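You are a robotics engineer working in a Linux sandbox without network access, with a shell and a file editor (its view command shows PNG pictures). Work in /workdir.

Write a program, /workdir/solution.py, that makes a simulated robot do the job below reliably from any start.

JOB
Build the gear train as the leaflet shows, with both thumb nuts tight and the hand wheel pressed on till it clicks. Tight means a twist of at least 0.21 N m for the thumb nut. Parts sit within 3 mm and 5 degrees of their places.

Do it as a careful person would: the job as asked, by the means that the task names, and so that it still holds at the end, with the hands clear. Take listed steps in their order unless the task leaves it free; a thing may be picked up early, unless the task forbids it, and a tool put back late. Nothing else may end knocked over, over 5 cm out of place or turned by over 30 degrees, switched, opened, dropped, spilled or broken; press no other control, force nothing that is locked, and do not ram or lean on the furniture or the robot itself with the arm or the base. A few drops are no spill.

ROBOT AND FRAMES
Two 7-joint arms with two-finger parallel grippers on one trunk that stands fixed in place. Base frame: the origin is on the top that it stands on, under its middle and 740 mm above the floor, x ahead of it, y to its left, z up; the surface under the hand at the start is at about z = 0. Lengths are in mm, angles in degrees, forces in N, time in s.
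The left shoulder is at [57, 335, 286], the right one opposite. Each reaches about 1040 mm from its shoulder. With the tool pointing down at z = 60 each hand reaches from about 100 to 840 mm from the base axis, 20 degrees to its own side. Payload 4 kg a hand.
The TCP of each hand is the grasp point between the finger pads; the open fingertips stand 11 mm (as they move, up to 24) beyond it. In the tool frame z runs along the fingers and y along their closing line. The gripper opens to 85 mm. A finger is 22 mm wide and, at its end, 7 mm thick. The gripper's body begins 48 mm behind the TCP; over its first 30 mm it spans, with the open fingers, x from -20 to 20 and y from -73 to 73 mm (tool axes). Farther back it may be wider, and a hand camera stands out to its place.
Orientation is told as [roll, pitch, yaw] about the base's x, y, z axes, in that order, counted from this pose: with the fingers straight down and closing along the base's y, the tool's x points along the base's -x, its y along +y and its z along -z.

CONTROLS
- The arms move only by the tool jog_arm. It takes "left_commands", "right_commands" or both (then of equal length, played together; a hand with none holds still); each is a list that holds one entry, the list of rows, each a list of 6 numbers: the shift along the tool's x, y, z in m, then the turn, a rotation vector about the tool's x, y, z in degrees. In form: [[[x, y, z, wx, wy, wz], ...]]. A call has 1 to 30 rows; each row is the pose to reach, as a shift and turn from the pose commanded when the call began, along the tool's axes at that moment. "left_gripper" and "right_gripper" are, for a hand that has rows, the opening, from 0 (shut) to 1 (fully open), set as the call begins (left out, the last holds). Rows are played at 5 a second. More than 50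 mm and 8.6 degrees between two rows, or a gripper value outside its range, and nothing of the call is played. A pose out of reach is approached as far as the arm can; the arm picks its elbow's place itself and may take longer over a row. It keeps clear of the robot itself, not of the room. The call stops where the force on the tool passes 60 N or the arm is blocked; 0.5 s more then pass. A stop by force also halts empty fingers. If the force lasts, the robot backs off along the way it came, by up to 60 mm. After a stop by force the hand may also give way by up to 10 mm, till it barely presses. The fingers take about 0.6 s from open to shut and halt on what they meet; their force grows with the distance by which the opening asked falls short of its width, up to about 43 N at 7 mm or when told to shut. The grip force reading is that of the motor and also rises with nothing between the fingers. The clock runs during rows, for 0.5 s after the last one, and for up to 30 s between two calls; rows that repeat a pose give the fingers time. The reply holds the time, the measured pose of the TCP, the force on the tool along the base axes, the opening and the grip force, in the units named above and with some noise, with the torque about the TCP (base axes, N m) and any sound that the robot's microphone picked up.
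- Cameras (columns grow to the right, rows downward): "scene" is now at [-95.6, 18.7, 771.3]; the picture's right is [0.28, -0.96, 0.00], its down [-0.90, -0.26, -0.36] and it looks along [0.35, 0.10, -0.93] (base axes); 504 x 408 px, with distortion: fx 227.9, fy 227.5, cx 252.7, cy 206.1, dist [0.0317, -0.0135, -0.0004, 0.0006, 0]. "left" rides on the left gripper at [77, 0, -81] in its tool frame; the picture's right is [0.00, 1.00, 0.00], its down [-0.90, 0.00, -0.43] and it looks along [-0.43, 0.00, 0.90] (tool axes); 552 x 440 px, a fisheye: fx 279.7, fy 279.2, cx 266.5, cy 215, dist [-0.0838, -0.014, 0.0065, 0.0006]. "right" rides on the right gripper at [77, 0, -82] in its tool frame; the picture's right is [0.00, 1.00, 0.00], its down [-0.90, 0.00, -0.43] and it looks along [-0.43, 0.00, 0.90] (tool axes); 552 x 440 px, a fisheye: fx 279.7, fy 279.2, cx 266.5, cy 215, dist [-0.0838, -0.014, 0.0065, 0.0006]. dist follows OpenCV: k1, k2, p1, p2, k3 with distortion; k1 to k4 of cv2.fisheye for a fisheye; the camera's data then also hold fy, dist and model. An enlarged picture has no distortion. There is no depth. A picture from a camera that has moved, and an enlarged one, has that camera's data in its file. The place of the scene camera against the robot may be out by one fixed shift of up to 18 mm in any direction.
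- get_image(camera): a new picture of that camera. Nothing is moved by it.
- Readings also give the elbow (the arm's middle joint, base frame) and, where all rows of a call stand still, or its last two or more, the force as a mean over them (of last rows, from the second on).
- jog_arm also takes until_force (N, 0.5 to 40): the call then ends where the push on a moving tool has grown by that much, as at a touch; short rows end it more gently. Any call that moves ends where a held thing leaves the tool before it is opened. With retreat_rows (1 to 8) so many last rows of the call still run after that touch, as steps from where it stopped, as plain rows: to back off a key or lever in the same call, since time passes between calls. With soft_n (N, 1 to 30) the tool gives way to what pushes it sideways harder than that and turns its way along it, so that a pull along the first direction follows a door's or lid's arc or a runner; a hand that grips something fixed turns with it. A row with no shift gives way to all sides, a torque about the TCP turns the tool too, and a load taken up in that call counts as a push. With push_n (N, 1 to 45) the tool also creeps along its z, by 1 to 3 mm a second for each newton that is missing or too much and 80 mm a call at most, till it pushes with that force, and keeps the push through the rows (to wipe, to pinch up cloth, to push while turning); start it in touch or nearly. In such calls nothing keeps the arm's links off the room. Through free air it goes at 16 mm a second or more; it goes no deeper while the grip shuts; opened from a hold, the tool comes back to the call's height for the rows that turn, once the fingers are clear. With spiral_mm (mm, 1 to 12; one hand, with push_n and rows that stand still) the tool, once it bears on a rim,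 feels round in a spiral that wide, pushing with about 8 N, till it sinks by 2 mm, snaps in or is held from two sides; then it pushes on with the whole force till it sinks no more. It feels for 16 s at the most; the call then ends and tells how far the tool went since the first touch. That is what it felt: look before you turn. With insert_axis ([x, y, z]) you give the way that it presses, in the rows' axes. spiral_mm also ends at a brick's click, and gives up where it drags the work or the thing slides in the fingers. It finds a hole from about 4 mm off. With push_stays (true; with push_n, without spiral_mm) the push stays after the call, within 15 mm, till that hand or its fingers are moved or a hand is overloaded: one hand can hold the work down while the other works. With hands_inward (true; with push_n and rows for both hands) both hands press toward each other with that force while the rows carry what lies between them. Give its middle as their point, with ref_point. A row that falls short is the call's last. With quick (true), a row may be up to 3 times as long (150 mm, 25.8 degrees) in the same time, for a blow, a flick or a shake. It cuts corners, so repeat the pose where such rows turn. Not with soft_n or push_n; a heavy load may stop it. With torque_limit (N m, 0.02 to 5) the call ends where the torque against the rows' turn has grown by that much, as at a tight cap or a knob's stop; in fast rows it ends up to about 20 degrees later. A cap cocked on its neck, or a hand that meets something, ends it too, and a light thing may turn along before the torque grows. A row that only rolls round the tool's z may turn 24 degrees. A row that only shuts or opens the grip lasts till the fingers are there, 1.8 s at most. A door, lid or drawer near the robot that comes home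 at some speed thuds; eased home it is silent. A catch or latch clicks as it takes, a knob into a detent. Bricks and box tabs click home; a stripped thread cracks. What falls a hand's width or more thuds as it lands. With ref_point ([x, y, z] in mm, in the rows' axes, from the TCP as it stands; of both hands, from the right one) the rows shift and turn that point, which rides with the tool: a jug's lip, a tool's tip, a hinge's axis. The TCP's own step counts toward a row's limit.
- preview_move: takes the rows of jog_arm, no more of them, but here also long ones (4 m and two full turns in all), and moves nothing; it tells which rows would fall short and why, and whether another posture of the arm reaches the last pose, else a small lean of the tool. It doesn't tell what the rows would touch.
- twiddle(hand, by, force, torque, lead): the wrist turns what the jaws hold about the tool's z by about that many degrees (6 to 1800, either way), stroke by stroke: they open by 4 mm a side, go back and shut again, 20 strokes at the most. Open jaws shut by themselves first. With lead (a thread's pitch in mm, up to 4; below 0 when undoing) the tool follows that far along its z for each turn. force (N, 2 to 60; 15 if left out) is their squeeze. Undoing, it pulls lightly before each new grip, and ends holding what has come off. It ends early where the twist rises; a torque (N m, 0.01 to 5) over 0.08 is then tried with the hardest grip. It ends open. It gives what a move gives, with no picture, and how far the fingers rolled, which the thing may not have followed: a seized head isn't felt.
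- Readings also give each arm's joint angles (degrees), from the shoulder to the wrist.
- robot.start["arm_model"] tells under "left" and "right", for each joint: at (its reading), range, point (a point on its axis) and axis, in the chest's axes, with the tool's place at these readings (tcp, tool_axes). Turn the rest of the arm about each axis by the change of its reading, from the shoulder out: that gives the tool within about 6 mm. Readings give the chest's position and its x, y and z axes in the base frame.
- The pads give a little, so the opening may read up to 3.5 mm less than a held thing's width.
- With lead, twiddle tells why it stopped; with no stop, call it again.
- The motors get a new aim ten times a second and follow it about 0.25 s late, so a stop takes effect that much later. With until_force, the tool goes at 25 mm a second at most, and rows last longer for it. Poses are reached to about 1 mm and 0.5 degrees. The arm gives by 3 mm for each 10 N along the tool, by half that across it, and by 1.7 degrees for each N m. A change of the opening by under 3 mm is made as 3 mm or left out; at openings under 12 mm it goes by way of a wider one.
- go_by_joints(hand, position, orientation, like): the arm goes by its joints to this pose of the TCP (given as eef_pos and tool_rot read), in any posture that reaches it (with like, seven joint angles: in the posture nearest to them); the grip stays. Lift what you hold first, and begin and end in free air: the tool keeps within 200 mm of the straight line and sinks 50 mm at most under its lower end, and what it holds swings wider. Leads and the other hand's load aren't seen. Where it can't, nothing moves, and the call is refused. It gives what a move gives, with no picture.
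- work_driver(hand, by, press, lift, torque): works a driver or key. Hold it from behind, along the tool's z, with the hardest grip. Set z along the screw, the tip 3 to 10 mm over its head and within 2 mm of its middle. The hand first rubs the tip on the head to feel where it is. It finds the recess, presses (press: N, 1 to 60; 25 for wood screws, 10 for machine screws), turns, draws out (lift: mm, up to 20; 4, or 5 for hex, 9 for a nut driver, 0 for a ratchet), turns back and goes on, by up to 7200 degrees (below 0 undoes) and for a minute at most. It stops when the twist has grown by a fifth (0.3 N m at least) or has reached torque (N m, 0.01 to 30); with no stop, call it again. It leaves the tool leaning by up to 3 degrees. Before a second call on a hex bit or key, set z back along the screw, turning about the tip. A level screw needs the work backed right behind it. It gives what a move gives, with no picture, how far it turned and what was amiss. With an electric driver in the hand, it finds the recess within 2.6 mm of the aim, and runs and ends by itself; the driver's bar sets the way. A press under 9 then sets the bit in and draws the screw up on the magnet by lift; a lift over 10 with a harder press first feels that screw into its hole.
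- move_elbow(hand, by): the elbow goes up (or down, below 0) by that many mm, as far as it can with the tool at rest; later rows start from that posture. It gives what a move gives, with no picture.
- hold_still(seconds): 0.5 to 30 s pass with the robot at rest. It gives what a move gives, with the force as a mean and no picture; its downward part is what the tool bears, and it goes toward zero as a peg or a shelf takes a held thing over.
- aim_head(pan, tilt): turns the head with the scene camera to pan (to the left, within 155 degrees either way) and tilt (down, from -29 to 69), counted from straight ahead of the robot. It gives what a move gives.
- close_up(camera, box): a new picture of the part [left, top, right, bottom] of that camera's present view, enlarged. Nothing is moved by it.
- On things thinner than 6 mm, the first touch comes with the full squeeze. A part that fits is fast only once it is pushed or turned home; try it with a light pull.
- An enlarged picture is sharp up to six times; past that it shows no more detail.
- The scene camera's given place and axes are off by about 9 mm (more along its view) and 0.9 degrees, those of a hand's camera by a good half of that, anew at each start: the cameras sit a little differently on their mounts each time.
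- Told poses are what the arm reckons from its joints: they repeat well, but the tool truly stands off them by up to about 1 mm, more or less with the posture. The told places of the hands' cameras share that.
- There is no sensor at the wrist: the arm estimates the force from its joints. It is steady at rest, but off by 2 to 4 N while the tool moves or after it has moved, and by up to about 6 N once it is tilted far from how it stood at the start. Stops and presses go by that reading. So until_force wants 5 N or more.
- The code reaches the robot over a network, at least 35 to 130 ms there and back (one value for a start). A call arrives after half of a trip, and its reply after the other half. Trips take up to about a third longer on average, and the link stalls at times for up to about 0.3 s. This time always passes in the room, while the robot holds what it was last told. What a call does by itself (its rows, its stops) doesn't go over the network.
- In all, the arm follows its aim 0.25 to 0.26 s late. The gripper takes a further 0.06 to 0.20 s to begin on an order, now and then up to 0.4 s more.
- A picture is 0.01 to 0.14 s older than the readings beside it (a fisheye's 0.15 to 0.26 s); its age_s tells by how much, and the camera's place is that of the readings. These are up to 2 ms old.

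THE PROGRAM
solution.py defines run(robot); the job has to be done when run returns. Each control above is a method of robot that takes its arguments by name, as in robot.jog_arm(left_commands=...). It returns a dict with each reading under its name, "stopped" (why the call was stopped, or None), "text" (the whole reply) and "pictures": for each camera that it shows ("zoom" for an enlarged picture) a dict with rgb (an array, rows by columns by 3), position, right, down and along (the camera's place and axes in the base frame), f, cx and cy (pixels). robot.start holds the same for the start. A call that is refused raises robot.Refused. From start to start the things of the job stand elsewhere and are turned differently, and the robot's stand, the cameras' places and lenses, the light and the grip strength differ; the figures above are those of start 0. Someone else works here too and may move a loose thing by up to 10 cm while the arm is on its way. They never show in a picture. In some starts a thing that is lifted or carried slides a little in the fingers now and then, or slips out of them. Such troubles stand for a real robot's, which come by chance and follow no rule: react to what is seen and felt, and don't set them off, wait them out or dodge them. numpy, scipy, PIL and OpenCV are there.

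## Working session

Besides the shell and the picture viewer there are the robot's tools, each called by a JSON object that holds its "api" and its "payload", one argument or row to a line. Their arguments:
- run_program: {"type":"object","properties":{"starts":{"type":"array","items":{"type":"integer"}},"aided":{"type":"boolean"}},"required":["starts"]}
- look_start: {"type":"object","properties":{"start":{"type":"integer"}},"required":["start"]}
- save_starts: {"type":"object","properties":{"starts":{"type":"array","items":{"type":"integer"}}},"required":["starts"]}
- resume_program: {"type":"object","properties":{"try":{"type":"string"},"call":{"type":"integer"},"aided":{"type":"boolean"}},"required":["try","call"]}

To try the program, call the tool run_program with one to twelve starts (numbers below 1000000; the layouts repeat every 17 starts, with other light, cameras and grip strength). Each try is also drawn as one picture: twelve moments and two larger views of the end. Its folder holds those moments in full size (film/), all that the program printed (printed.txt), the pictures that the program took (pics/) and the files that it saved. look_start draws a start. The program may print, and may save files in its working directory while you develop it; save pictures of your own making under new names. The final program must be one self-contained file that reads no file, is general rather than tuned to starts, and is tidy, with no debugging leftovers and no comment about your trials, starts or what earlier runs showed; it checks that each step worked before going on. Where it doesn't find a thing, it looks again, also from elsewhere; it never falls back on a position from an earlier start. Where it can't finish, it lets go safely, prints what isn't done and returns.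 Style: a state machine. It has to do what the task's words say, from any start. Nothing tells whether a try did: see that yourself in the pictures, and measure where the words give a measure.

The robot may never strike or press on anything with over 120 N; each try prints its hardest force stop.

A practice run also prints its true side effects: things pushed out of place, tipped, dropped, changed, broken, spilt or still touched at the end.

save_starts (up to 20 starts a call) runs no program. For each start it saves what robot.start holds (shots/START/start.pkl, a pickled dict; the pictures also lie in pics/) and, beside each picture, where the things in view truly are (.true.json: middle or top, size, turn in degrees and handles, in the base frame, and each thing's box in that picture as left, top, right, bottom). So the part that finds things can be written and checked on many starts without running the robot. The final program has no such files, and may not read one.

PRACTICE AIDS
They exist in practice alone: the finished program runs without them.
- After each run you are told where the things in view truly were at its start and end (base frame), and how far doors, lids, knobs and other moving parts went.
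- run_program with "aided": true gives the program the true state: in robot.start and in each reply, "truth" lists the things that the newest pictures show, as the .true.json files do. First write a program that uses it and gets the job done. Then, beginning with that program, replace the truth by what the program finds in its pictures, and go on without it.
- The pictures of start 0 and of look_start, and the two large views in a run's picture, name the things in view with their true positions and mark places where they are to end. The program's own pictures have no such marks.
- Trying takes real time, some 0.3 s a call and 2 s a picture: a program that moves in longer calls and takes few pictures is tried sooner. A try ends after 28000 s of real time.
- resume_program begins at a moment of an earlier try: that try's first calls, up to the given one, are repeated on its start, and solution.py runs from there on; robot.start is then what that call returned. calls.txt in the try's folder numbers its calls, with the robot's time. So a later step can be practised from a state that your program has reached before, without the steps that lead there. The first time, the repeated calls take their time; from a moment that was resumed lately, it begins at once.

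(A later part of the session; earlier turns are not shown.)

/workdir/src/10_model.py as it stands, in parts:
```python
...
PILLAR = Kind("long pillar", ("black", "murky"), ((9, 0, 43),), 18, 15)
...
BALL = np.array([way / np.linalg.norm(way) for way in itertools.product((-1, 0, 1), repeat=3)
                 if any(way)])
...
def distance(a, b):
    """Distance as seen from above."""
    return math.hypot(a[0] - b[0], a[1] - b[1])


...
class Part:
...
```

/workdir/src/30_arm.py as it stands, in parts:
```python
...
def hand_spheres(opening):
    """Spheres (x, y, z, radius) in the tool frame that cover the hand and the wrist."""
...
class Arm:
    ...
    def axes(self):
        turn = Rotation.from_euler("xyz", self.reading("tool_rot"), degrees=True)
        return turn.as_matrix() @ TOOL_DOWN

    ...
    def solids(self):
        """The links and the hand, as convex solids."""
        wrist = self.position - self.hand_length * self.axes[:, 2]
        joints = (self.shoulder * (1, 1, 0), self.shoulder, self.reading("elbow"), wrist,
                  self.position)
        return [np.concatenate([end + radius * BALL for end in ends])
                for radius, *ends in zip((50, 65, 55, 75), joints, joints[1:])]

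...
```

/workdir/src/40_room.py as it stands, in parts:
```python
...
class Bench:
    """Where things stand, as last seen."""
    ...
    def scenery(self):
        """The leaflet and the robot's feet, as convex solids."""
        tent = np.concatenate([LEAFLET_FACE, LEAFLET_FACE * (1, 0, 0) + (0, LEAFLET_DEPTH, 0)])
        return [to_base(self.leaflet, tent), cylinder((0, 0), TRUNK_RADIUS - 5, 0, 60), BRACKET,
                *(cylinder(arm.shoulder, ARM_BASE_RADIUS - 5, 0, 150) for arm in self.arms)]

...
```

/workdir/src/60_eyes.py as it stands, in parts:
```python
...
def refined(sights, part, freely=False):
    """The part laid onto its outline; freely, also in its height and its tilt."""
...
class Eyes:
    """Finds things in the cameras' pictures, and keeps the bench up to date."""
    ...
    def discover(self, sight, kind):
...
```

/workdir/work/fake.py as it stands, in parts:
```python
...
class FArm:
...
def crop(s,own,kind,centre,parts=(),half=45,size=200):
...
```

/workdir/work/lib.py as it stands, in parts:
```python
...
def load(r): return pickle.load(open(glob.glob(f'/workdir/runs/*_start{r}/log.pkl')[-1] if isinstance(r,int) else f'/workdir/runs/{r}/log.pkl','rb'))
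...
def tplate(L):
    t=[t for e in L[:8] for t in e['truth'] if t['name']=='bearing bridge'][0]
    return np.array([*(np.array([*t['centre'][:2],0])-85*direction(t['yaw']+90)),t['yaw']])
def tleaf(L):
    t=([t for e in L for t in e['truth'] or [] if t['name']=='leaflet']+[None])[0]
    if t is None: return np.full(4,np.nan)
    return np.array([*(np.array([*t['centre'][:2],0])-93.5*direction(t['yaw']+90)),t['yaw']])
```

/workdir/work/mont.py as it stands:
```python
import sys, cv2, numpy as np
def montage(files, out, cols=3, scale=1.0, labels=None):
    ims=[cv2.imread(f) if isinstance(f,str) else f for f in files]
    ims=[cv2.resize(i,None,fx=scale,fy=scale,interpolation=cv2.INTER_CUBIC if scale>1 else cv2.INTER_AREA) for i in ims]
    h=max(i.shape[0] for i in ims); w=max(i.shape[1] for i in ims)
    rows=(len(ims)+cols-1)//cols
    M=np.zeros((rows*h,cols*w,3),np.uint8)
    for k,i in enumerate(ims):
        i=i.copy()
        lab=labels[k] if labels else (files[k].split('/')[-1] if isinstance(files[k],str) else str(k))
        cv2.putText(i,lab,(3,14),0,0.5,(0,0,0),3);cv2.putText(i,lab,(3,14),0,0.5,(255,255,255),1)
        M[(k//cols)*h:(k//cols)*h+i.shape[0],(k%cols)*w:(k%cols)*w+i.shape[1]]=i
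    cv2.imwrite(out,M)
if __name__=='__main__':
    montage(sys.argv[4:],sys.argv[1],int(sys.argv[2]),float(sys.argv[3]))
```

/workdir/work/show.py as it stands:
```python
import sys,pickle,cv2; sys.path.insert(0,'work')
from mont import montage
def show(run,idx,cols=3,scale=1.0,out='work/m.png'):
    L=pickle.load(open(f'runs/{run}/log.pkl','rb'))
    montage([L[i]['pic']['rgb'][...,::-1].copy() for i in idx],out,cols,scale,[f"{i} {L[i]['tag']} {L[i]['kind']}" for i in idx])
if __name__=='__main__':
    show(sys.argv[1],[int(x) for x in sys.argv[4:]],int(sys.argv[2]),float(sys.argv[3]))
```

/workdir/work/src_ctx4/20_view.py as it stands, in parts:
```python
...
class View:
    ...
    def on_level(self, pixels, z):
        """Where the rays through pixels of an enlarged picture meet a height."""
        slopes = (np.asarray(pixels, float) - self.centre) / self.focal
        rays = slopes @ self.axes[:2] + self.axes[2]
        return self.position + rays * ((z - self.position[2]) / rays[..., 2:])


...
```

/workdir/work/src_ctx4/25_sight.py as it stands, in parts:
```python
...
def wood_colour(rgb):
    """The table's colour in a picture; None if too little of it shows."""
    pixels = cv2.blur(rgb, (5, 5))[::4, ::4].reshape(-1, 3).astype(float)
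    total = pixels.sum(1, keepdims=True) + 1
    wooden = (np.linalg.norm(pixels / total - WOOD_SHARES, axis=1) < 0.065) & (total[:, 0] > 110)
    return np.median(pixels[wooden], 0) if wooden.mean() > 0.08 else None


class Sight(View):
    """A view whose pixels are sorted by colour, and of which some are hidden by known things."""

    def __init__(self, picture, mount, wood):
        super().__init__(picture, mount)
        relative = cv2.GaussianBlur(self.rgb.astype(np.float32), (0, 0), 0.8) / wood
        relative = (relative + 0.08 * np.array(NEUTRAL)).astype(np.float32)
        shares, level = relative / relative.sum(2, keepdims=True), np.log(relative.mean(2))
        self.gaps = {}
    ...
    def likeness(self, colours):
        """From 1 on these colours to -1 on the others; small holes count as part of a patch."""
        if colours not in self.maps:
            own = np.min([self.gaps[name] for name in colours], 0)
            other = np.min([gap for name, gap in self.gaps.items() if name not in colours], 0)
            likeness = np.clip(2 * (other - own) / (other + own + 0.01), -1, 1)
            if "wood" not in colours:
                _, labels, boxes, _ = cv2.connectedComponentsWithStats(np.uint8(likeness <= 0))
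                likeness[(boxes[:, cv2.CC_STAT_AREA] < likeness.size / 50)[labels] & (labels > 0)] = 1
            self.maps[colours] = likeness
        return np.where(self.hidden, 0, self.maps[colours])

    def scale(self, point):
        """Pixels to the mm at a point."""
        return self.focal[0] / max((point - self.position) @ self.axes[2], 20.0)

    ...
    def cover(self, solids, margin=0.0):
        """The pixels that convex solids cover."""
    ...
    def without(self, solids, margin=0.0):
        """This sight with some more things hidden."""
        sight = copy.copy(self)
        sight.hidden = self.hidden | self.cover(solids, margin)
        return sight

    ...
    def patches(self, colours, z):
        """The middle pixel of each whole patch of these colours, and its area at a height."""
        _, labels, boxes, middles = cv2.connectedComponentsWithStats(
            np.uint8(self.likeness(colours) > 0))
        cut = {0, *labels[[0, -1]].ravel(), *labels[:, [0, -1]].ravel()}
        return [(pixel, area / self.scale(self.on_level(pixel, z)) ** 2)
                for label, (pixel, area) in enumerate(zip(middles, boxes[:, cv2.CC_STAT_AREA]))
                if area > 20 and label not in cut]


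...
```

```bash
cd /workdir; awk '/^ALIGN hand wheel/{p=1} p' runs/018_start122/detail.txt | head -50 | cut -c1-260; grep -h parked runs/018*/detail.txt | head -8; for r in runs/018*; do echo $r $(grep -c preview $r/detail.txt) $(grep -c go_by $r/detail.txt); done
```

```text
ALIGN hand wheel cpu 21
  397 1056.9 l [225.1 145.5 113.6 -90.1   0.1] w35.7 F[-2.1 -0.5  0.9]    | [225.0, 145.0, 95.0] rel [ 0.5  0.1 18.6] tilt 0 z [84.0, 106.0]
SEAT hand wheel cpu 21
  398 1058.3 l [225.7 146.1 104.2 -90.1   0.1] w35.7 F[-2.   0.6  2.2] {'until_force': 9.0}  row 4 (left hand): the force on the tool changed by as much as was asked; the commanded p  | [225.0, 145.0, 86.0] rel [ 1.1  0.7 18.2] tilt 1 z [74.0, 97.0]
  399 1076.1 l [224.2 149.   96.6 -91.3   1.8] w35.7 F[ 2.2 -5.2  7.1] {'push_n': 10, 'spiral_mm': 3}  ['the left tool went since the first touch: [-1.3, 3.0, -0.1]'] | [224.0, 148.0, 78.0] rel [ 0.4  0.2 18.6] tilt 2 z [67.0, 90.0]
  400 1078.1 l [224.6 148.9  96.8 -91.2   1.8] w48.7 F[-0.6 -0.7  1.2] {'left_gripper': 0.5764705882352941}   | [225.0, 146.0, 78.0] rel [ 2.3 -0.4 18.9] tilt 0 z [67.0, 89.0]
  401 1079.0 l [220.7 152.3 124.4 -90.4   0.9] w48.7 F[-0.2  0.2  1.2]    | [225.0, 146.0, 78.0] rel [ 5.5 -5.  46.4] tilt 0 z [67.0, 89.0]
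SETBACK the left arm fell short
RECOVER hand wheel cpu 21
  402 1080.8 l [220.8 152.3 124.3 -90.4   0.9] w64.7 F[-0.2  0.2  1.1] {'left_gripper': 0.7611764705882353}   | [225.0, 146.0, 78.0] rel [ 5.5 -4.9 46.3] tilt 0 z [67.0, 89.0]
  403 1081.8 l [220.9 152.2 127.9 -90.4   0.9] w64.7 F[-2.8 -0.7 -1.7]    | [225.0, 146.0, 78.0] rel [ 5.4 -4.1 50. ] tilt 0 z [67.0, 89.0]
TAKE_STOCK hand wheel cpu 21
  404 1085.2 l [344.4 442.9 231.6   1.8   0.2] w84.7 F[-2.3 -1.6  1.1] {'left_gripper': 1.0}   | [225.0, 146.0, 78.0] rel [-129.2  292.2  154.7] tilt 0 z [67.0, 89.0]
  405 1088.4 l [124.  693.7 319.7  80.3   0.1] w84.7 F[-2.3 -0.8  0.7] {'left_gripper': 1.0}   | [225.0, 146.0, 78.0] rel [-523.3  191.8  240.8] tilt 0 z [67.0, 89.0]
   move_elbow [-41.9   9.9  46.   96.   -7.3  77.1   8.9] 
   parked left [-41.9   9.9  46.   96.   -7.3  77.1   8.9]
   pic 68 scene
   pic 69 scene
   pic 70 scene
   pic 71 scene
   pic 72 scene
   pic 73 scene
FIND hand wheel cpu 21
SEARCH hand wheel cpu 21
   pic 74 scene
   pic 75 scene
   pic 76 scene
   pic 77 scene
   pic 78 scene
   pic 79 scene
   move_elbow [-41.9   9.9  46.   96.   -7.3  77.1   8.9] 
  420 1096.5 l [463.5 355.3 251.9   4.    0.1] w84.7 F[-1.5 -0.8  1. ] {'left_gripper': 1.0}   | [225.0, 146.0, 78.0] rel [-252.8  192.8  172.8] tilt 0 z [67.0, 89.0]
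  421 1100.8 l [ 162.8 -116.8  180.6  -77.4    0.1] w84.7 F[-3.6  1.2 -0.7] {'left_gripper': 1.0}   | [225.0, 146.0, 78.0] rel [-243.1 -117.7  102.6] tilt 0 z [67.0, 89.0]
   pic 80 left
  424 1104.9 l [ 136.9 -148.1  180.    -6.9   -0.2] w84.7 F[-0.1  1.1  0.8] {'left_gripper': 1.0}   | [225.0, 146.0, 78.0] rel [  52.5 -302.7  101.3] tilt 0 z [67.0, 89.0]
   pic 81 left
  427 1110.0 l [426.  216.  180.1  25.1  -0.3] w84.7 F[-1.5  0.3  1. ] {'left_gripper': 1.0}   | [225.0, 146.0, 78.0] rel [-211.2  -21.9  103.2] tilt 0 z [67.0, 89.0]
  428 1113.8 l [168.3 582.1 179.8  66.8   0.1] w84.7 F[-2.8 -1.2 -0.2] {'left_gripper': 1.0}   | [225.0, 146.0, 78.0] rel [-378.7  223.6  101.9] tilt 0 z [67.0, 89.0]
   pic 82 left
   move_elbow [-28.7   6.5  42.6 128.1  -6.2  47.1   8.5] 
  432 1118.8 l [199.9 566.6 179.5 136.9  -0.1] w84.7 F[-2.4  0.9  0.4] {'left_gripper': 1.0}   | [225.0, 146.0, 78.0] rel [-305.5 -289.8  102.5] tilt 0 z [67.0, 89.0]
   pic 83 left
   move_elbow [-12.6   7.6  52.9 128.2  -8.3  47.6 -66. ] 
  436 1124.7 l [390.7 267.  179.4  27.6   0. ] w84.7 F[-3.9 -1.  -1.1] {'left_gripper': 1.0}   | [225.0, 146.0, 78.0] rel [-202.9   30.5  101.4] tilt 0 z [67.0, 89.0]
  437 1128.5 l [127.  -66.8 179.7 -80.4  -0.1] w84.7 F[-2.5  0.  -0.7] {'left_gripper': 1.0}   | [225.0, 146.0, 78.0] rel [-193.3 -131.9  102.3] tilt 0 z [67.0, 89.0]
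   pic 84 left
  440 1132.6 l [ 95.1 -93.4 180.1 -11.    0. ] w84.7 F[-1.4 -0.1  0. ] {'left_gripper': 1.0}   | [225.0, 146.0, 78.0] rel [  81.8 -259.8  102.1] tilt 0 z [67.0, 89.0]
   pic 85 left
  443 1136.3 l [311.1 -70.2 180.1 -57.8   0.1] w84.7 F[-4.   0.2  1.6] {'left_gripper': 1.0}   | [225.0, 146.0, 78.0] rel [-229.   -42.4  101.7] tilt 0 z [67.0, 89.0]
   pic 86 left
   parked left [-51.9   9.2  33.6  95.5  -5.2  77.    6.6]
   parked right [-28.6  12.6  64.1  96.2 -11.6  78.3  14.3]
   parked left [-32.8  11.9  58.1  95.8 -10.4  77.9  12.7]
   parked right [-31.1  11.9  60.3  96.3 -10.5  77.9  12.9]
   parked left [-40.4  10.4  48.   95.6  -8.   77.4   9.8]
   parked right [-45.9   9.4  40.8  95.9  -6.1  77.    7.4]
   parked left [-38.1  11.1  51.   95.4  -8.6  77.9  10.6]
   parked right [-51.4   9.4  34.3  95.3  -5.4  77.1   6.4]
runs/018_start120 0 0
runs/018_start121 0 0
runs/018_start122 0 0
runs/018_start126 0 0
runs/018_start130 0 0
runs/018_start132 0 0
```

```bash
cd /workdir; awk '/the held thing left/{p=1} p' runs/018_start121/detail.txt | grep -v "^  [0-9]*[0-9] .*{'right_gripper': 1.0}" | grep -v "move_elbow\|parked\|pic.*scene" | head -130 | cut -c1-230
```

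```text
SETBACK the right arm was stopped in row 5 (right hand): the held thing left the tool
RECOVER long pillar cpu 17
  267 488.1 r [177.   56.2 137.8  58.5   0. ] w15.8 F[-1.6  0.4 -0.2] {'right_gripper': 0.18823529411764706}   | [124.0, 102.0, 8.0] rel [ 11.4 -69.3 129.7] tilt 90 z [-3.0, 20.0]
TAKE_STOCK long pillar cpu 17
   part long pillar [ 109.5 -444.2    9. ] yaw -6 tilt 90 q 0.96  | err [   6.8 -548.3    1. ] tilt 90
   part hand wheel [ 172.  -190.4   -0. ] yaw 0 tilt 0 q 0.99  | err [ 1.   0.6 -0. ] tilt 0
   part bearing bridge [326.8  28.7  16. ] yaw 225 tilt -0 q 0.95  | err [1.8 0.7 0. ] tilt 0
   part thumb nut [308.1 -57.    0. ] yaw -0 tilt 0 q 1.00  | err [ 0.1  1.  -0.5] tilt 0
   part thumb nut [212.8 -98.1   0. ] yaw -0 tilt 0 q 1.00  | err [ 0.8  0.9 -0.5] tilt 0
   part long pillar [144.4  93.6   9. ] yaw 160 tilt 90 q 1.00  | err [ 0.3 -0.9  1. ] tilt 90
FIND long pillar cpu 19
EXAMINE long pillar cpu 19
   pic 63 right
   pic 64 right
   pic 65 right
   part long pillar [ 109.5 -444.2    9. ] yaw -6 tilt 90 q 0.96  | err [   6.8 -548.3    1. ] tilt 90
   part long pillar [103.8 109.   10.1] yaw 340 tilt 91 q 0.99 checked | err [ 0.  -0.4  1.5] tilt 90
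FIND long pillar cpu 19
CHOOSE_GRASP long pillar cpu 19
  plan right [103.8 109.   10.1] -20 -12.0 5 [116.5 151.9   0. ]
APPROACH long pillar cpu 19
  290 531.6 r [143.   98.5 128.4  75.7  -6.1] w35.3 F[-0.3 -0.9  0.3] {'right_gripper': 0.4136470588235295}   | [124.0, 102.0, 8.0] rel [ 11.5 -19.1 119.9] tilt 90 z [-3.0, 20.0]
  291 535.0 r [127.9  99.9 127.6 -20.  -11.8] w35.3 F[-1.2  0.7 -0.1] {'right_gripper': 0.4136470588235295}   | [124.0, 102.0, 8.0] rel [ 20.2  -0.6 118. ] tilt 90 z [-3.0, 20.0]
   pic 66 right
  294 537.5 r [127.7  99.8 123.4 -20.5 -11.8] w35.3 F[-0.2 -0.9  0.4]    | [124.0, 102.0, 8.0] rel [ 19.5  -0.8 113.8] tilt 90 z [-3.0, 20.0]
  295 540.9 r [127.1 100.1  71.4 -20.5 -11.8] w35.3 F[-1.1  0.3  2. ] {'until_force': 9.0}   | [124.0, 102.0, 8.0] rel [ 9.5 -0.7 62.8] tilt 90 z [-3.0, 20.0]
   pic 67 right
  298 543.6 r [127.6 100.2 128.3 -20.4 -11.8] w35.3 F[-0.9 -1.1 -0.9]    | [124.0, 102.0, 8.0] rel [ 20.7  -0.2 118.6] tilt 90 z [-3.0, 20.0]
   part long pillar [ 109.5 -444.2    9. ] yaw -6 tilt 90 q 0.96  | err [   6.8 -548.3    1. ] tilt 90
FIND long pillar cpu 20
EXAMINE long pillar cpu 20
FIND long pillar cpu 20
SEARCH long pillar cpu 20
   pic 68 right
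   part long pillar [144.5  93.6   9. ] yaw 160 tilt 90 q 1.00  | err [ 0.3 -0.9  1. ] tilt 90
FIND long pillar cpu 21
EXAMINE long pillar cpu 21
   pic 75 right
   pic 76 right
   pic 77 right
   part long pillar [103.9 109.    9. ] yaw 340 tilt 90 q 0.99 checked | err [ 0.1 -0.3  1. ] tilt 90
FIND long pillar cpu 22
CHOOSE_GRASP long pillar cpu 22
  plan right [103.9 109.    9. ] -20 -12.0 5 [116.5 151.9   0. ]
APPROACH long pillar cpu 22
  324 588.7 r [142.8  98.2 127.8  75.5  -6.2] w34.6 F[0.6 0.5 0.6] {'right_gripper': 0.4136470588235295}   | [124.0, 102.0, 8.0] rel [ 11.9 -19.2 119.2] tilt 90 z [-3.0, 20.0]
  325 592.1 r [128.1 100.2 128.3 -19.7 -12. ] w34.6 F[ 0.   0.  -0.1] {'right_gripper': 0.4136470588235295}   | [124.0, 102.0, 8.0] rel [ 20.6   0.1 118.6] tilt 90 z [-3.0, 20.0]
   pic 78 right
  328 594.6 r [127.5 100.1 123.1 -20.5 -12.1] w34.6 F[-0.2 -0.7  0.1]    | [124.0, 102.0, 8.0] rel [ 20.3  -1.1 113.4] tilt 90 z [-3.0, 20.0]
  329 598.0 r [127.7 100.3  71.7 -20.4 -12.1] w34.6 F[-0.5 -0.3  1.6] {'until_force': 9.0}   | [124.0, 102.0, 8.0] rel [ 9.4 -0.6 63.1] tilt 90 z [-3.0, 20.0]
   pic 79 right
  332 600.7 r [127.4 100.1 128.6 -20.5 -12.3] w34.6 F[-1.5 -1.1 -0.6]    | [124.0, 102.0, 8.0] rel [ 21.9  -0.4 118.7] tilt 90 z [-3.0, 20.0]
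FIND long pillar cpu 23
SEARCH long pillar cpu 23
  337 615.5 l [165.6 583.6 180.2  67.5  -0.1] w85.1 F[-0.6 -0.1  0.3] {'left_gripper': 1.0}   | [334.0, 158.0, 31.0] rel [-328.5  318.2  150.3] tilt 0 z [10.0, 53.0]
   pic 80 left
  340 620.1 l [195.3 568.6 179.9 137.6   0.2] w85.1 F[ 0.2 -1.  -0.3] {'left_gripper': 1.0}   | [334.0, 158.0, 31.0] rel [-379.8 -209.9  147.2] tilt 0 z [10.0, 53.0]
   pic 81 left
  343 625.6 l [391.3 270.1 180.7  28.2   0.1] w85.1 F[-0.5 -1.6 -0.5] {'left_gripper': 1.0}   | [334.0, 158.0, 31.0] rel [-103.7   71.5  149.6] tilt 0 z [10.0, 53.0]
  344 629.5 l [125.2 -66.  180.2 -80.7  -0. ] w85.1 F[ 0.2 -0.6  0.2] {'left_gripper': 1.0}   | [124.0, 102.0, 8.0] rel [-166.   -25.4  172.3] tilt 90 z [-3.0, 20.0]
   pic 82 left
   part long pillar [144.7  92.6   9. ] yaw 160 tilt 90 q 1.00  | err [ 0.5 -2.   1. ] tilt 90
FIND long pillar cpu 24
EXAMINE long pillar cpu 24
  348 638.2 l [439.1 281.9 318.6  -7.1  -0.3] w85.1 F[-1.8 -2.2  0.2] {'left_gripper': 1.0}   | [334.0, 158.0, 31.0] rel [-87.5 135.9 288.1] tilt 0 z [10.0, 53.0]
  349 642.8 l [124.7 694.3 319.   80.   -0.1] w85.1 F[-1.  -1.9 -0.6] {'left_gripper': 1.0}   | [334.0, 158.0, 31.0] rel [-491.3  298.7  289.4] tilt 0 z [10.0, 53.0]
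   pic 83 right
   pic 84 right
   pic 85 right
   part long pillar [104.  109.   10.5] yaw 340 tilt 92 q 0.99 checked | err [ 0.1 -0.4  1.7] tilt 90
FIND long pillar cpu 25
CHOOSE_GRASP long pillar cpu 25
  plan right [104.  109.   10.5] -20 -12.0 5 [116.5 151.9   0. ]
APPROACH long pillar cpu 25
  364 675.0 r [142.9  98.2 127.6  75.8  -6.1] w35.3 F[-0.8  0.1  1.2] {'right_gripper': 0.4136470588235295}   | [124.0, 102.0, 8.0] rel [ 11.8 -19.7 119. ] tilt 90 z [-3.0, 20.0]
  365 678.5 r [127.4  99.5 128.6 -20.1 -11.9] w35.3 F[-0.7 -0.7 -0.6] {'right_gripper': 0.4136470588235295}   | [124.0, 102.0, 8.0] rel [ 20.9  -1.2 118.8] tilt 90 z [-3.0, 20.0]
   pic 86 right
  368 680.9 r [128.6  99.6 122.4 -20.5 -12.3] w35.3 F[-1.2 -0.4  0.9]    | [124.0, 102.0, 8.0] rel [ 19.3  -0.8 112.9] tilt 90 z [-3.0, 20.0]
  369 684.3 r [129.2 100.2  72.3 -20.5 -12.3] w35.3 F[-1.1 -0.1  0.8] {'until_force': 9.0}   | [124.0, 102.0, 8.0] rel [ 8.3 -0.1 64. ] tilt 90 z [-3.0, 20.0]
   pic 87 right
  372 687.0 r [128.5 100.  128.3 -20.4 -12.3] w35.3 F[-1.7  1.  -0.3]    | [124.0, 102.0, 8.0] rel [ 20.8  -0.1 118.6] tilt 90 z [-3.0, 20.0]
FIND long pillar cpu 25
SEARCH long pillar cpu 25
  378 704.3 l [211.5 664.1 306.8 -10.8  -0.2] w85.1 F[-0.7 -0.9  0. ] {'left_gripper': 1.0}   | [334.0, 158.0, 31.0] rel [216.1 474.7 274.2] tilt 0 z [10.0, 53.0]
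  379 708.3 l [448.3 261.1 245.1 -10.8   0.2] w85.1 F[-1.1 -1.5  0.6] {'left_gripper': 1.0}   | [334.0, 158.0, 31.0] rel [-93.7 122.3 214. ] tilt 0 z [10.0, 53.0]
  380 712.3 l [ 95.8 -92.9 180.4 -10.7   0.2] w85.1 F[-0.7 -1.4  0. ] {'left_gripper': 1.0}   | [124.0, 102.0, 8.0] rel [  -9.1 -196.4  172.7] tilt 90 z [-3.0, 20.0]
   pic 88 left
   part long pillar [144.7  93.8   9. ] yaw 159 tilt 90 q 0.97  | err [ 0.6 -0.6  1. ] tilt 90
FIND long pillar cpu 26
EXAMINE long pillar cpu 26
  383 719.0 l [448.9 263.3 318.4  30.6  -0.2] w85.1 F[-0.2  0.1  0.1] {'left_gripper': 1.0}   | [334.0, 158.0, 31.0] rel [-151.5   33.2  287.8] tilt 0 z [10.0, 53.0]
  384 723.6 l [122.9 693.1 319.   80.1  -0.1] w85.1 F[-1.4 -2.6 -0.8] {'left_gripper': 1.0}   | [334.0, 158.0, 31.0] rel [-490.3  299.5  289.4] tilt 0 z [10.0, 53.0]
   pic 89 right
   pic 90 right
   pic 91 right
   part long pillar [144.3  94.4   9.9] yaw 160 tilt 91 q 0.99 checked | err [ 0.1 -0.3  1.4] tilt 90
FIND long pillar cpu 26
CHOOSE_GRASP long pillar cpu 26
  plan right [144.3  94.4   9.9] 160 -36.0 5 [158.9 152.    0. ]
APPROACH long pillar cpu 27
  401 757.2 r [114.5 104.8 127.6 160.2 -35.9] w35.6 F[-0.4  0.3  0. ] {'right_gripper': 0.4136470588235295}   | [124.0, 102.0, 8.0] rel [ 62.1   0.6 102.7] tilt 90 z [-3.0, 20.0]
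   pic 92 right
  404 760.0 r [114.  105.6 122.8 159.7 -35.9] w35.6 F[-2.1  0.7  0.9]    | [124.0, 102.0, 8.0] rel [58.7  0.2 99.2] tilt 90 z [-3.0, 20.0]
  405 763.4 r [114.1 105.5  71.8 159.7 -35.9] w35.6 F[-0.1  1.7  1.8] {'until_force': 9.0}   | [124.0, 102.0, 8.0] rel [28.9  0.2 57.8] tilt 90 z [-3.0, 20.0]
   pic 93 right
   part long pillar [143.7  95.2   9.9] yaw 160 tilt 91 q 0.74 checked | err [-0.6  0.4  1.4] tilt 90
GRASP long pillar cpu 28
  408 766.0 r [113.9 105.6  71.8 160.3 -36.3] w35.6 F[-0.4  1.3  2. ]    | [124.0, 102.0, 8.0] rel [29.1 -0.2 57.8] tilt 90 z [-3.0, 20.0]
  409 769.2 r [114.1 105.6  27.7 160.3 -36.3] w35.6 F[-0.7  1.4  1.6] {'until_force': 9.0}   | [124.0, 102.0, 8.0] rel [ 3.2 -0.1 22.1] tilt 90 z [-3.0, 20.0]
  410 771.0 r [114.1 105.7  27.9 160.3 -36.3] w16.5 F[-0.7  1.3  1.9] {'right_gripper': 0.0}   | [124.0, 102.0, 8.0] rel [ 3.3 -0.2 22.3] tilt 90 z [-3.0, 20.0]
  411 772.8 r [113.8 106.1 125.6 160.4 -36.4] w16.5 F[-0.8 -0.1 -0.2]    | [124.0, 102.0, 106.0] rel [ 2.8 -0.4 22.3] tilt 90 z [95.0, 118.0] !!SLIDE
CARRY long pillar cpu 28
  412 777.2 r [233.8 175.2 127.8  61.2  22. ] w16.5 F[-0.9  0.3  2.2]    | [239.0, 185.0, 109.0] rel [ 3.2 -0.2 21.6] tilt 32 z [85.0, 133.0] !!SLIDE
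  413 784.5 r [140.4 150.1 129.9   5.   54.7] w16.5 F[0.5 1.  1.2]    | [160.0, 152.0, 120.0] rel [ 3.3 -0.2 21.8] tilt 1 z [98.0, 142.0]
SET_DOWN long pillar cpu 28
  414 785.5 r [140.7 150.  128.4   5.1  54.7] w16.5 F[-0.1  0.4  1.1]    | [160.0, 152.0, 119.0] rel [ 3.5 -0.3 21.3] tilt 1 z [97.0, 140.0]
  415 791.3 r [140.9 151.1  31.1   5.   54.9] w16.5 F[-1.4  0.2  7.1] {'until_force': 9.0}   | [161.0, 153.0, 22.0] rel [ 4.2 -0.1 21.8] tilt 1 z [0.0, 43.0]
  416 793.4 r [140.9 151.2  31.1   5.   54.8] w33.7 F[-1.1  0.9  2.9] {'right_gripper': 0.39011764705882357}   | [161.0, 153.0, 21.0] rel [ 3.4 -0.  22.3] tilt 0 z [0.0, 43.0]
  417 794.8 r [140.8 150.3 126.9   5.1  54.7] w33.7 F[0.4 0.8 0.5]    | [161.0, 153.0, 21.0] rel [-74.7  -0.2  77.8] tilt 0 z [0.0, 43.0]
FIND long pillar cpu 28
EXAMINE long pillar cpu 28
   pic 94 right
   pic 95 right
   pic 96 right
   part long pillar [161.1 153.    0. ] yaw -0 tilt -0 q 0.87 checked | err [ 0.1 -0.   0.5] tilt 0
FIND long pillar cpu 29
CHOOSE_GRASP long pillar cpu 29
  plan right [161.1 153.    0. ] 75 0.0 45 None
APPROACH long pillar cpu 29
  429 816.2 r [161.  152.6 127.6  75.2   0. ] w34.3 F[ 0.1 -1.   2.2] {'right_gripper': 0.4}   | [161.0, 153.0, 21.0] rel [  0.4   0.3 106.6] tilt 0 z [0.0, 43.0]
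```

```bash
cd /workdir; python3 work/show.py 018_start121 3 0.6 66 67 79 87 92 93; cat runs/01[5-8]*/detail.txt | grep -o "heard: [^']*" | sort | uniq -c
```

```text
     14 heard: snap
      2 heard: thud
```

View /workdir/work/m.png

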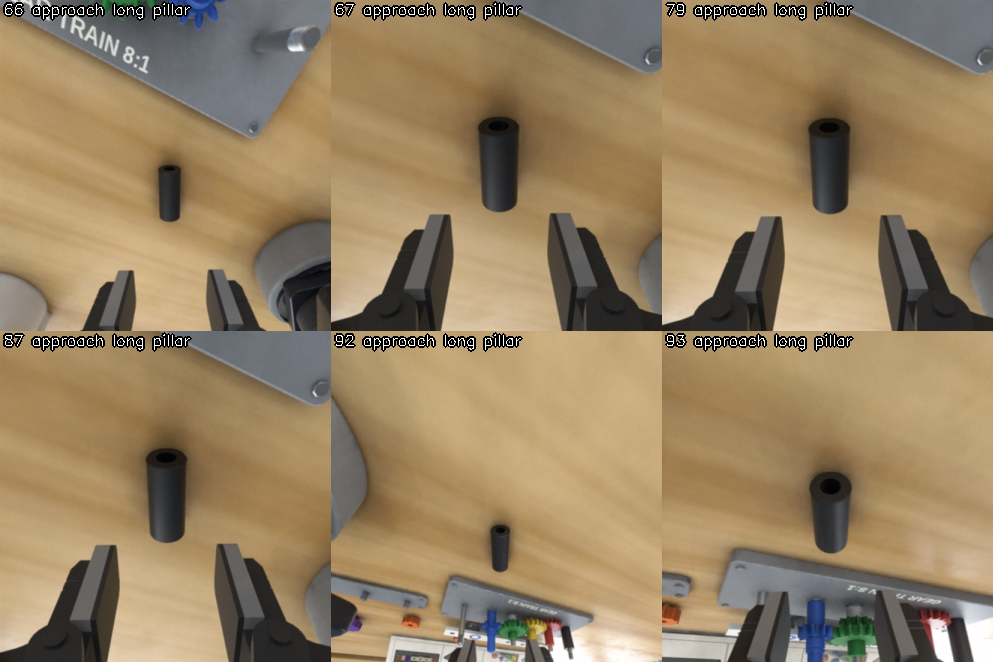

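```bash
cd /workdir; cat > work/t_lie.py <<'E'
from fake import *
L=load(121); ims=[]
for i in (66,67,87,93):
    e=L[i]; s=Sight(e['pic'],np.zeros(6),wood_colour(e['pic']['rgb']))
    p=Part(PILLAR,np.array([103.9,109,9.]),340,90)
    q=refined([s],p); print(i,q.foot,q.quality,wood_colour(e['pic']['rgb']))
    ims.append(crop(s,s,PILLAR,p.middle,[(q,(0,0,255))],size=300))
cv2.imwrite('/workdir/work/m.png',np.hstack(ims))
E
cd work; python3 t_lie.py
```

```text
66 [107.22 110.56   9.  ] 0.9091191066997518 [179. 148. 102.]
67 [106.78 110.15   9.  ] 0.6651665166516652 [159. 131.  88.]
87 [106.98 110.27   9.  ] 0.6602118692333979 [165. 136.  92.]
93 [ 99.16 109.37   9.  ] 0.7391007243405767 [175. 147. 103.]
```

View /workdir/work/m.png

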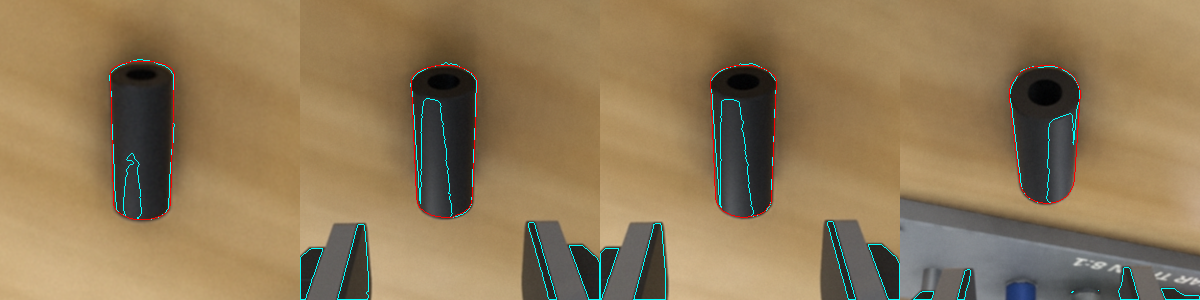

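```bash
cd /workdir; python3 - <<'E'
def sub(f,a,b):
    s=open(f).read(); assert s.count(a)==1,(f,a,s.count(a)); open(f,'w').write(s.replace(a,b))
f='src/25_sight.py'
sub(f,'''        """From 1 on these colours to -1 on the others; small holes count as part of a patch."""
''','''        """From 1 on these colours to -1 on the others."""
''')
sub(f,'''            likeness = np.clip(2 * (other - own) / (other + own + 0.01), -1, 1)
            if "wood" not in colours:
                _, labels, boxes, _ = cv2.connectedComponentsWithStats(np.uint8(likeness <= 0))
                likeness[(boxes[:, cv2.CC_STAT_AREA] < likeness.size / 50)[labels] & (labels > 0)] = 1
            self.maps[colours] = likeness
        return np.where(self.hidden, 0, self.maps[colours])
''','''            likeness = np.clip(2 * (other - own) / (other + own + 0.01), -1, 1)
            if colours == PILLAR.colours:
                sheen = self.gaps["grey"] == other
                likeness[sheen & hulls(likeness > 0)] = 1
            if "wood" not in colours:
                likeness[holes(likeness > 0)] = 1
            self.maps[colours] = likeness
        return np.where(self.hidden, 0, self.maps[colours])
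''')
sub(f,'''class Sight(View):''','''def holes(mask):
    """The small gaps in a mask."""
    _, labels, boxes, _ = cv2.connectedComponentsWithStats(np.uint8(~mask))
    return (boxes[:, cv2.CC_STAT_AREA] < mask.size / 50)[labels] & ~mask


def hulls(mask):
    """The convex hulls of those patches of a mask that fill most of theirs."""
    filled = np.zeros(mask.shape, np.uint8)
    for outline in cv2.findContours(np.uint8(mask), cv2.RETR_EXTERNAL, cv2.CHAIN_APPROX_SIMPLE)[0]:
        hull = cv2.convexHull(outline)
        if cv2.contourArea(outline) > cv2.contourArea(hull) / 2:
            cv2.fillConvexPoly(filled, hull, 1)
    return filled > 0


class Sight(View):''')
E
cat > work/t_ghost.py <<'E'
from fake import *
import sys
runs=[100,102,105,112,120,121,122,126,130,132]
for r in runs:
    L=load(r); arms=[FArm('left'),FArm('right')]; b=Bench(arms); b.plate=tplate(L); b.leaflet=tleaf(L); out=[]
    w={}
    for i,e in enumerate(L):
        if e['tag'] not in('search','take_stock','approach','examine') or e['step']>6: continue
        wc=wood_colour(e['pic']['rgb']); w[e['cam']]=wc if wc is not None else w.get(e['cam'])
        if w[e['cam']] is None: continue
        s=Sight(e['pic'],np.zeros(6),w[e['cam']])
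        so=[]
        for a in arms:
            a.e=e; a.hand_length=309.5
            if e['cam']=='scene': so+=Arm.solids.fget(a)
            elif e['cam']==a.side: so+=[(rad*BALL+c)@a.axes.T+a.position for *c,rad in hand_spheres(a.opening) if c[2]>-80]
        s=s.without(so,1.5).without(b.scenery(),5)
        ey=Eyes.__new__(Eyes); ey.bench=b; b.parts=[]
        ey.discover(s,PILLAR)
        for p in b.parts:
            T=[t for q in L[max(0,i-3):i+3] for t in q['truth'] or [] if t['name']=='long pillar']
            d=min([distance(t['centre'],p.middle) for t in T]+[99])
            m=s.cover(p.solids)&~s.hidden; bl=(s.gaps['black']<s.gaps['murky'])[m].mean()
            big=s.cover(p.solids,12)&~s.cover(p.solids,5); o=(s.maps[PILLAR.colours]>0)[big].mean()
            out.append((d>25,round(bl,2),round(p.quality,2),e['cam'][0],round(p.tilt),round(o,2),i))
    real=[o for o in out if not o[0]]
    print(r,len(real),'real lowest black',[o[1:] for o in sorted(real)[:3]],'lowest q',[o[1:] for o in sorted(real,key=lambda o:o[2])[:2]],'\n    ghosts',[o[1:] for o in out if o[0]])
E
cd work; python3 t_lie.py; python3 t_ghost.py
```

```text
66 [107.18 110.51   9.  ] 0.9972153465346535 [179. 148. 102.]
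67 [106.94 109.55   9.  ] 0.9968564050746603 [159. 131.  88.]
87 [107.12 109.69   9.  ] 0.9984107163128618 [165. 136.  92.]
93 [ 98.56 109.87   9.  ] 0.9477159412478102 [175. 147. 103.]
100 10 real lowest black [(np.float64(0.37), np.float64(0.99), 's', 0, np.float64(0.0), 31), (np.float64(0.38), np.float64(0.99), 's', 0, np.float64(0.0), 16), (np.float64(0.42), np.float64(0.98), 'r', 0, np.float64(0.02), 45)] lowest q [(np.float64(0.65), np.float64(0.96), 'r', 0, np.float64(0.0), 47), (np.float64(0.63), np.float64(0.97), 's', 0, np.float64(0.0), 19)] 
    ghosts []
102 7 real lowest black [(np.float64(0.36), np.float64(0.86), 'l', 0, np.float64(0.06), 41), (np.float64(0.39), np.float64(0.99), 's', 0, np.float64(0.0), 14), (np.float64(0.42), np.float64(0.99), 's', 0, np.float64(0.0), 15)] lowest q [(np.float64(0.36), np.float64(0.86), 'l', 0, np.float64(0.06), 41), (np.float64(0.43), np.float64(0.9), 'l', 0, np.float64(0.0), 40)] 
    ghosts [(np.float64(0.98), np.float64(0.78), 's', 90, np.float64(0.43), 15)]
105 41 real lowest black [(np.float64(0.29), np.float64(0.99), 'l', 0, np.float64(0.0), 119), (np.float64(0.29), np.float64(1.0), 'l', 0, np.float64(0.0), 103), (np.float64(0.32), np.float64(0.99), 'l', 0, np.float64(0.0), 87)] lowest q [(np.float64(0.51), np.float64(0.94), 'r', 0, np.float64(0.0), 39), (np.float64(0.49), np.float64(0.95), 'r', 0, np.float64(0.0), 39)] 
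    ghosts [(np.float64(0.89), np.float64(0.82), 's', 90, np.float64(0.43), 16), (np.float64(0.89), np.float64(0.82), 's', 90, np.float64(0.43), 27), (np.float64(0.92), np.float64(0.86), 'r', 0, np.float64(0.44), 35), (np.float64(0.95), np.float64(0.9), 'r', 90, np.float64(0.37), 35), (np.float64(0.89), np.float64(0.82), 's', 90, np.float64(0.43), 44), (np.float64(0.88), np.float64(0.82), 's', 90, np.float64(0.43), 50), (np.float64(0.89), np.float64(0.82), 's', 90, np.float64(0.43), 60), (np.float64(0.89), np.float64(0.82), 's', 90, np.float64(0.42), 66), (np.float64(0.89), np.float64(0.82), 's', 90, np.float64(0.43), 76), (np.float64(0.88), np.float64(0.82), 's', 90, np.float64(0.43), 82), (np.float64(0.89), np.float64(0.82), 's', 90, np.float64(0.43), 92), (np.float64(0.89), np.float64(0.82), 's', 90, np.float64(0.43), 98), (np.float64(0.89), np.float64(0.82), 's', 90, np.float64(0.43), 108), (np.float64(0.89), np.float64(0.82), 's', 90, np.float64(0.42), 114)]
112 8 real lowest black [(np.float64(0.41), np.float64(0.88), 's', 0, np.float64(0.0), 16), (np.float64(0.41), np.float64(0.88), 's', 0, np.float64(0.0), 27), (np.float64(0.48), np.float64(1.0), 'l', 0, np.float64(0.0), 53)] lowest q [(np.float64(0.41), np.float64(0.88), 's', 0, np.float64(0.0), 16), (np.float64(0.41), np.float64(0.88), 's', 0, np.float64(0.0), 27)] 
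    ghosts [(np.float64(1.0), np.float64(0.8), 'r', 0, np.float64(0.5), 24), (np.float64(0.91), np.float64(0.89), 'r', 0, np.float64(0.48), 43)]
120 7 real lowest black [(np.float64(0.39), np.float64(1.0), 's', 0, np.float64(0.0), 16), (np.float64(0.42), np.float64(0.97), 'r', 0, np.float64(0.0), 36), (np.float64(0.42), np.float64(0.98), 's', 0, np.float64(0.0), 16)] lowest q [(np.float64(0.45), np.float64(0.96), 'r', 0, np.float64(0.02), 37), (np.float64(0.42), np.float64(0.97), 'r', 0, np.float64(0.0), 36)] 
    ghosts []
121 47 real lowest black [(np.float64(0.28), np.float64(0.99), 'r', 0, np.float64(0.0), 52), (np.float64(0.46), np.float64(0.97), 's', 0, np.float64(0.0), 16), (np.float64(0.49), np.float64(1.0), 'r', 0, np.float64(0.0), 98)] lowest q [(np.float64(0.76), np.float64(0.78), 'r', 0, np.float64(0.02), 92), (np.float64(0.89), np.float64(0.81), 'r', 90, np.float64(0.1), 93)] 
    ghosts [(np.float64(0.67), np.float64(0.72), 'l', 90, np.float64(0.06), 45), (np.float64(0.8), np.float64(0.75), 'r', 90, np.float64(0.15), 50), (np.float64(0.75), np.float64(0.69), 'r', 90, np.float64(0.11), 52), (np.float64(0.67), np.float64(0.73), 'l', 90, np.float64(0.05), 80)]
122 11 real lowest black [(np.float64(0.25), np.float64(1.0), 'l', 0, np.float64(0.0), 32), (np.float64(0.47), np.float64(0.99), 's', 0, np.float64(0.0), 31), (np.float64(0.49), np.float64(0.99), 's', 0, np.float64(0.0), 20)] lowest q [(np.float64(0.55), np.float64(0.94), 'r', 0, np.float64(0.02), 49), (np.float64(0.55), np.float64(0.96), 'r', 0, np.float64(0.04), 48)] 
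    ghosts [(np.float64(0.96), np.float64(0.79), 'l', 0, np.float64(0.27), 32)]
126 7 real lowest black [(np.float64(0.4), np.float64(0.84), 'l', 0, np.float64(0.04), 40), (np.float64(0.46), np.float64(0.95), 'l', 0, np.float64(0.0), 39), (np.float64(0.55), np.float64(0.96), 's', 0, np.float64(0.0), 16)] lowest q [(np.float64(0.63), np.float64(0.83), 'l', 0, np.float64(0.0), 37), (np.float64(0.4), np.float64(0.84), 'l', 0, np.float64(0.04), 40)] 
    ghosts []
130 10 real lowest black [(np.float64(0.29), np.float64(1.0), 's', 0, np.float64(0.0), 17), (np.float64(0.31), np.float64(1.0), 's', 0, np.float64(0.0), 20), (np.float64(0.32), np.float64(1.0), 's', 0, np.float64(0.0), 16)] lowest q [(np.float64(1.0), np.float64(0.91), 's', 0, np.float64(0.0), 16), (np.float64(0.93), np.float64(0.97), 'r', 0, np.float64(0.0), 39)] 
    ghosts []
132 8 real lowest black [(np.float64(0.5), np.float64(0.94), 'l', 0, np.float64(0.01), 36), (np.float64(0.56), np.float64(0.98), 'l', 0, np.float64(0.02), 42), (np.float64(0.56), np.float64(1.0), 's', 0, np.float64(0.0), 16)] lowest q [(np.float64(0.72), np.float64(0.92), 'l', 0, np.float64(0.01), 43), (np.float64(0.5), np.float64(0.94), 'l', 0, np.float64(0.01), 36)] 
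    ghosts []
```

```bash
cd /workdir; python3 - <<'E'
def sub(f,a,b):
    s=open(f).read(); assert s.count(a)==1,(f,a,s.count(a)); open(f,'w').write(s.replace(a,b))
f='src/25_sight.py'
sub(f,'''        _, labels, boxes, middles = cv2.connectedComponentsWithStats(
            np.uint8(self.likeness(colours) > 0))
        cut = {0, *labels[[0, -1]].ravel(), *labels[:, [0, -1]].ravel()}
        return [(pixel, area / self.scale(self.on_level(pixel, z)) ** 2)
                for label, (pixel, area) in enumerate(zip(middles, boxes[:, cv2.CC_STAT_AREA]))
                if area > 20 and label not in cut]
''','''        mask = self.likeness(colours) > 0
        if colours == PILLAR.colours:       # the fringe of a hidden dark thing is no patch
            mask = self.maps[colours] > 0
        _, labels, boxes, middles = cv2.connectedComponentsWithStats(np.uint8(mask))
        cut = {0, *labels[[0, -1]].ravel(), *labels[:, [0, -1]].ravel()}
        whole = set(np.unique(labels[~self.hidden])) - cut
        return [(pixel, area / self.scale(self.on_level(pixel, z)) ** 2)
                for label, (pixel, area) in enumerate(zip(middles, boxes[:, cv2.CC_STAT_AREA]))
                if area > 20 and label in whole]
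''')
E
sed -i 's/out.append((d>25,round(bl,2),round(p.quality,2),e\[.cam.\]\[0\],round(p.tilt),round(o,2),i))/out.append((d>25,float(round(p.quality,2)),e["cam"][0],round(p.tilt),float(round(o,2)),i,p.foot.round().tolist()))/; s/.real lowest black.*.\\n    ghosts./"ghosts"/' work/t_ghost.py; cd work; python3 t_ghost.py
```

```text
100 10 ghosts []
102 7 ghosts []
105 41 ghosts []
112 8 ghosts []
120 7 ghosts []
121 45 ghosts [(0.72, 'l', 90, 0.06, 45, [259.0, 671.0, 9.0]), (0.75, 'r', 90, 0.15, 50, [163.0, -224.0, 9.0]), (0.69, 'r', 90, 0.11, 52, [189.0, -217.0, 9.0]), (0.73, 'l', 90, 0.05, 80, [259.0, 671.0, 9.0])]
122 11 ghosts []
126 7 ghosts []
130 10 ghosts []
132 8 ghosts []
```

```bash
cd /workdir; grep -n "SLIDE" -B6 -A12 runs/018_start132/detail.txt | cut -c1-250 | grep -v "pic \|move_elbow" | head -70
```

```text
176-  145 249.9 l [424.3 260.5  45.8 -15.3  -0.4] w31.2 F[-0.7 -0.6 -2. ] {'until_force': 9.0}   | [425.0, 261.0, 15.0] rel [ 0.8 -0.8 30.8] tilt 0 z [0.0, 30.0]
177-  146 251.7 l [424.3 260.4  46.  -15.3  -0.4] w14.3 F[-0.7 -0.6 -1.8] {'left_gripper': 0.0}   | [425.0, 260.0, 15.0] rel [ 1.   0.1 31. ] tilt 0 z [0.0, 30.0]
178-  147 253.5 l [424.3 261.  144.2 -15.3  -0.3] w14.3 F[-0.6 -0.1 -3.7]    | [425.0, 261.0, 113.0] rel [ 0.8 -0.3 31.2] tilt 0 z [98.0, 128.0]
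179-CARRY green gear cpu 11
180-  148 256.4 l [287.1 110.2 142.9  45.5  -0.5] w14.0 F[-0.2 -0.7 -0.9]    | [287.0, 110.0, 113.0] rel [ 0.   0.1 29.9] tilt 0 z [98.0, 128.0]
181-ALIGN green gear cpu 11
182:  149 257.5 l [286.8 111.1 115.3  45.5  -0.1] w14.0 F[-1.6  0.7 -1.9]    | [287.0, 111.0, 86.0] rel [ 0.1  0.2 29.3] tilt 0 z [71.0, 101.0] !!SLIDE
183-SEAT green gear cpu 11
184-  150 260.7 l [287.3 111.   74.3  45.5  -0.1] w14.0 F[-0.8 -0.4  0.6] {'until_force': 9.0} row 13 (left hand): the force on the tool changed by as much as was asked; the commanded p  | [288.0, 111.0, 45.0] rel [ 0.5  0.5 29.3] tilt 1 z [29.0, 60.
185-  151 262.1 l [287.2 110.8  77.2  57.7  -0.1] w14.0 F[-1.2 -1.3 -2. ]    | [288.0, 111.0, 48.0] rel [ 0.6  0.5 29.2] tilt 1 z [32.0, 63.0]
186-  152 263.5 l [287.2 110.8  66.5  57.7  -0.1] w14.0 F[1.5 0.5 1.6] {'until_force': 9.0}   | [288.0, 111.0, 37.0] rel [ 0.6  0.5 29.5] tilt 1 z [22.0, 53.0]
187-  153 265.1 l [287.1 110.9  65.7  57.7  -0.1] w29.1 F[ 0.5 -0.8 -1.8] {'left_gripper': 0.3411764705882353}   | [288.0, 111.0, 37.0] rel [ 0.6  0.6 28.7] tilt 0 z [22.0, 52.0]
188-  154 266.4 l [287.1 111.3 128.7  57.7  -0.1] w29.1 F[-0.5 -0.9 -1. ]    | [288.0, 111.0, 37.0] rel [ 0.4  1.4 91.7] tilt 0 z [22.0, 52.0]
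189-INSPECT green gear cpu 11
191-FIND blue pinion cpu 11
192-CHOOSE_GRASP blue pinion cpu 11
193-  plan left [ 111.  -202.6   -0. ] -45 0.0 -135 None
194-APPROACH blue pinion cpu 11
--
378-  297 716.4 r [122.4  32.9  71.2  59.8   0.2] w43.9 F[ 1.1 -0.1  1.1]    | [123.0, 34.0, 8.0] rel [ 1.  -0.4 63.2] tilt 0 z [0.0, 15.0]
379-  298 717.4 r [123.3  33.5  71.2  59.9  -0.1] w43.9 F[-0.5  0.2  1. ]    | [123.0, 34.0, 8.0] rel [ 0.4 -0.3 63.2] tilt 0 z [0.0, 15.0]
380-  299 720.6 r [123.3  33.8  25.6  59.8  -0.1] w43.9 F[-0.2 -0.8  1.1] {'until_force': 9.0}   | [123.0, 34.0, 8.0] rel [ 0.1 -0.3 17.6] tilt 0 z [0.0, 15.0]
381-  300 722.2 r [123.2  33.9  26.7  59.9   0. ] w26.8 F[ 0.2 -0.6  3.3] {'right_gripper': 0.0}   | [124.0, 34.0, 8.0] rel [ 0.5  0.7 18.7] tilt 0 z [0.0, 15.0]
382-  301 724.0 r [122.9  33.8 124.6  59.8  -0. ] w26.8 F[ 0.3 -1.   0.2]    | [123.0, 34.0, 105.0] rel [ 0.2  0.1 19.6] tilt 0 z [98.0, 113.0]
383-CARRY thumb nut cpu 16
384:  302 725.7 r [232.4  53.8 124.3  46.    0.3] w26.5 F[-0.4  0.   0.5]    | [233.0, 54.0, 109.0] rel [ 0.5  0.2 15.3] tilt 1 z [101.0, 116.0] !!SLIDE
385-ALIGN thumb nut cpu 16
386-  303 726.7 r [231.2  53.5 107.4  45.5  -0.2] w26.5 F[-0.1 -0.2  1.2]    | [232.0, 54.0, 92.0] rel [ 1.   0.3 15.4] tilt 1 z [84.0, 99.0]
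387-SEAT thumb nut cpu 16
388-  304 728.5 r [230.9  53.7  90.3  45.6  -0.2] w26.5 F[-0.1  1.7  0.5] {'until_force': 9.0}   | [231.0, 54.0, 75.0] rel [ 0.3 -0.1 15.3] tilt 1 z [67.0, 82.0]
389-TIGHTEN thumb nut cpu 16
390-  305 791.6 r [ 230.9   54.5   88.3 -134.3   -0. ] w39.5 F[-0.7 -1.   1.3] {'by': 1800, 'force': 15, 'torque': 0.3, 'lead': 1.25}  ['fingers rolled: 900.0', 'strokes: 6'] | [231.0, 54.0, 71.0] rel [ 0.3 -0.5 17.3] tilt 0 z [63.0, 78.0]
391-  306 851.4 r [ 231.3   54.6   85.7 -134.8    0.4] w40.8 F[-0.1  0.   0.3] {'by': 1800, 'force': 15, 'torque': 0.3, 'lead': 1.25}  ['fingers rolled: 720.0', 'strokes: 5'] | [231.0, 54.0, 68.0] rel [ 0.5 -0.3 17.7] tilt 0 z [61.0, 76.0]
392-  307 913.2 r [232.   54.7  84.6  26.5  -1. ] w39.5 F[-0.8  0.6  0.6] {'by': 1800, 'force': 15, 'torque': 0.3, 'lead': 1.25} the twist at the wrist rose to the torque asked for ['fingers rolled: 552.0', 'strokes: 6', 'stopped: the twist at the wr
393-  308 914.6 r [232.   54.7  84.6  26.5  -1. ] w42.9 F[-0.8  0.6  0.7] {'right_gripper': 0.49411764705882355}   | [231.0, 54.0, 66.0] rel [-0.9  0.3 18.6] tilt 0 z [59.0, 74.0]
394-  309 915.8 r [232.4  54.3 128.   26.5  -1.1] w42.9 F[-1.  -0.6  0.5]    | [231.0, 54.0, 66.0] rel [-0.2 -0.4 62. ] tilt 0 z [59.0, 74.0]
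395-INSPECT thumb nut cpu 16
```

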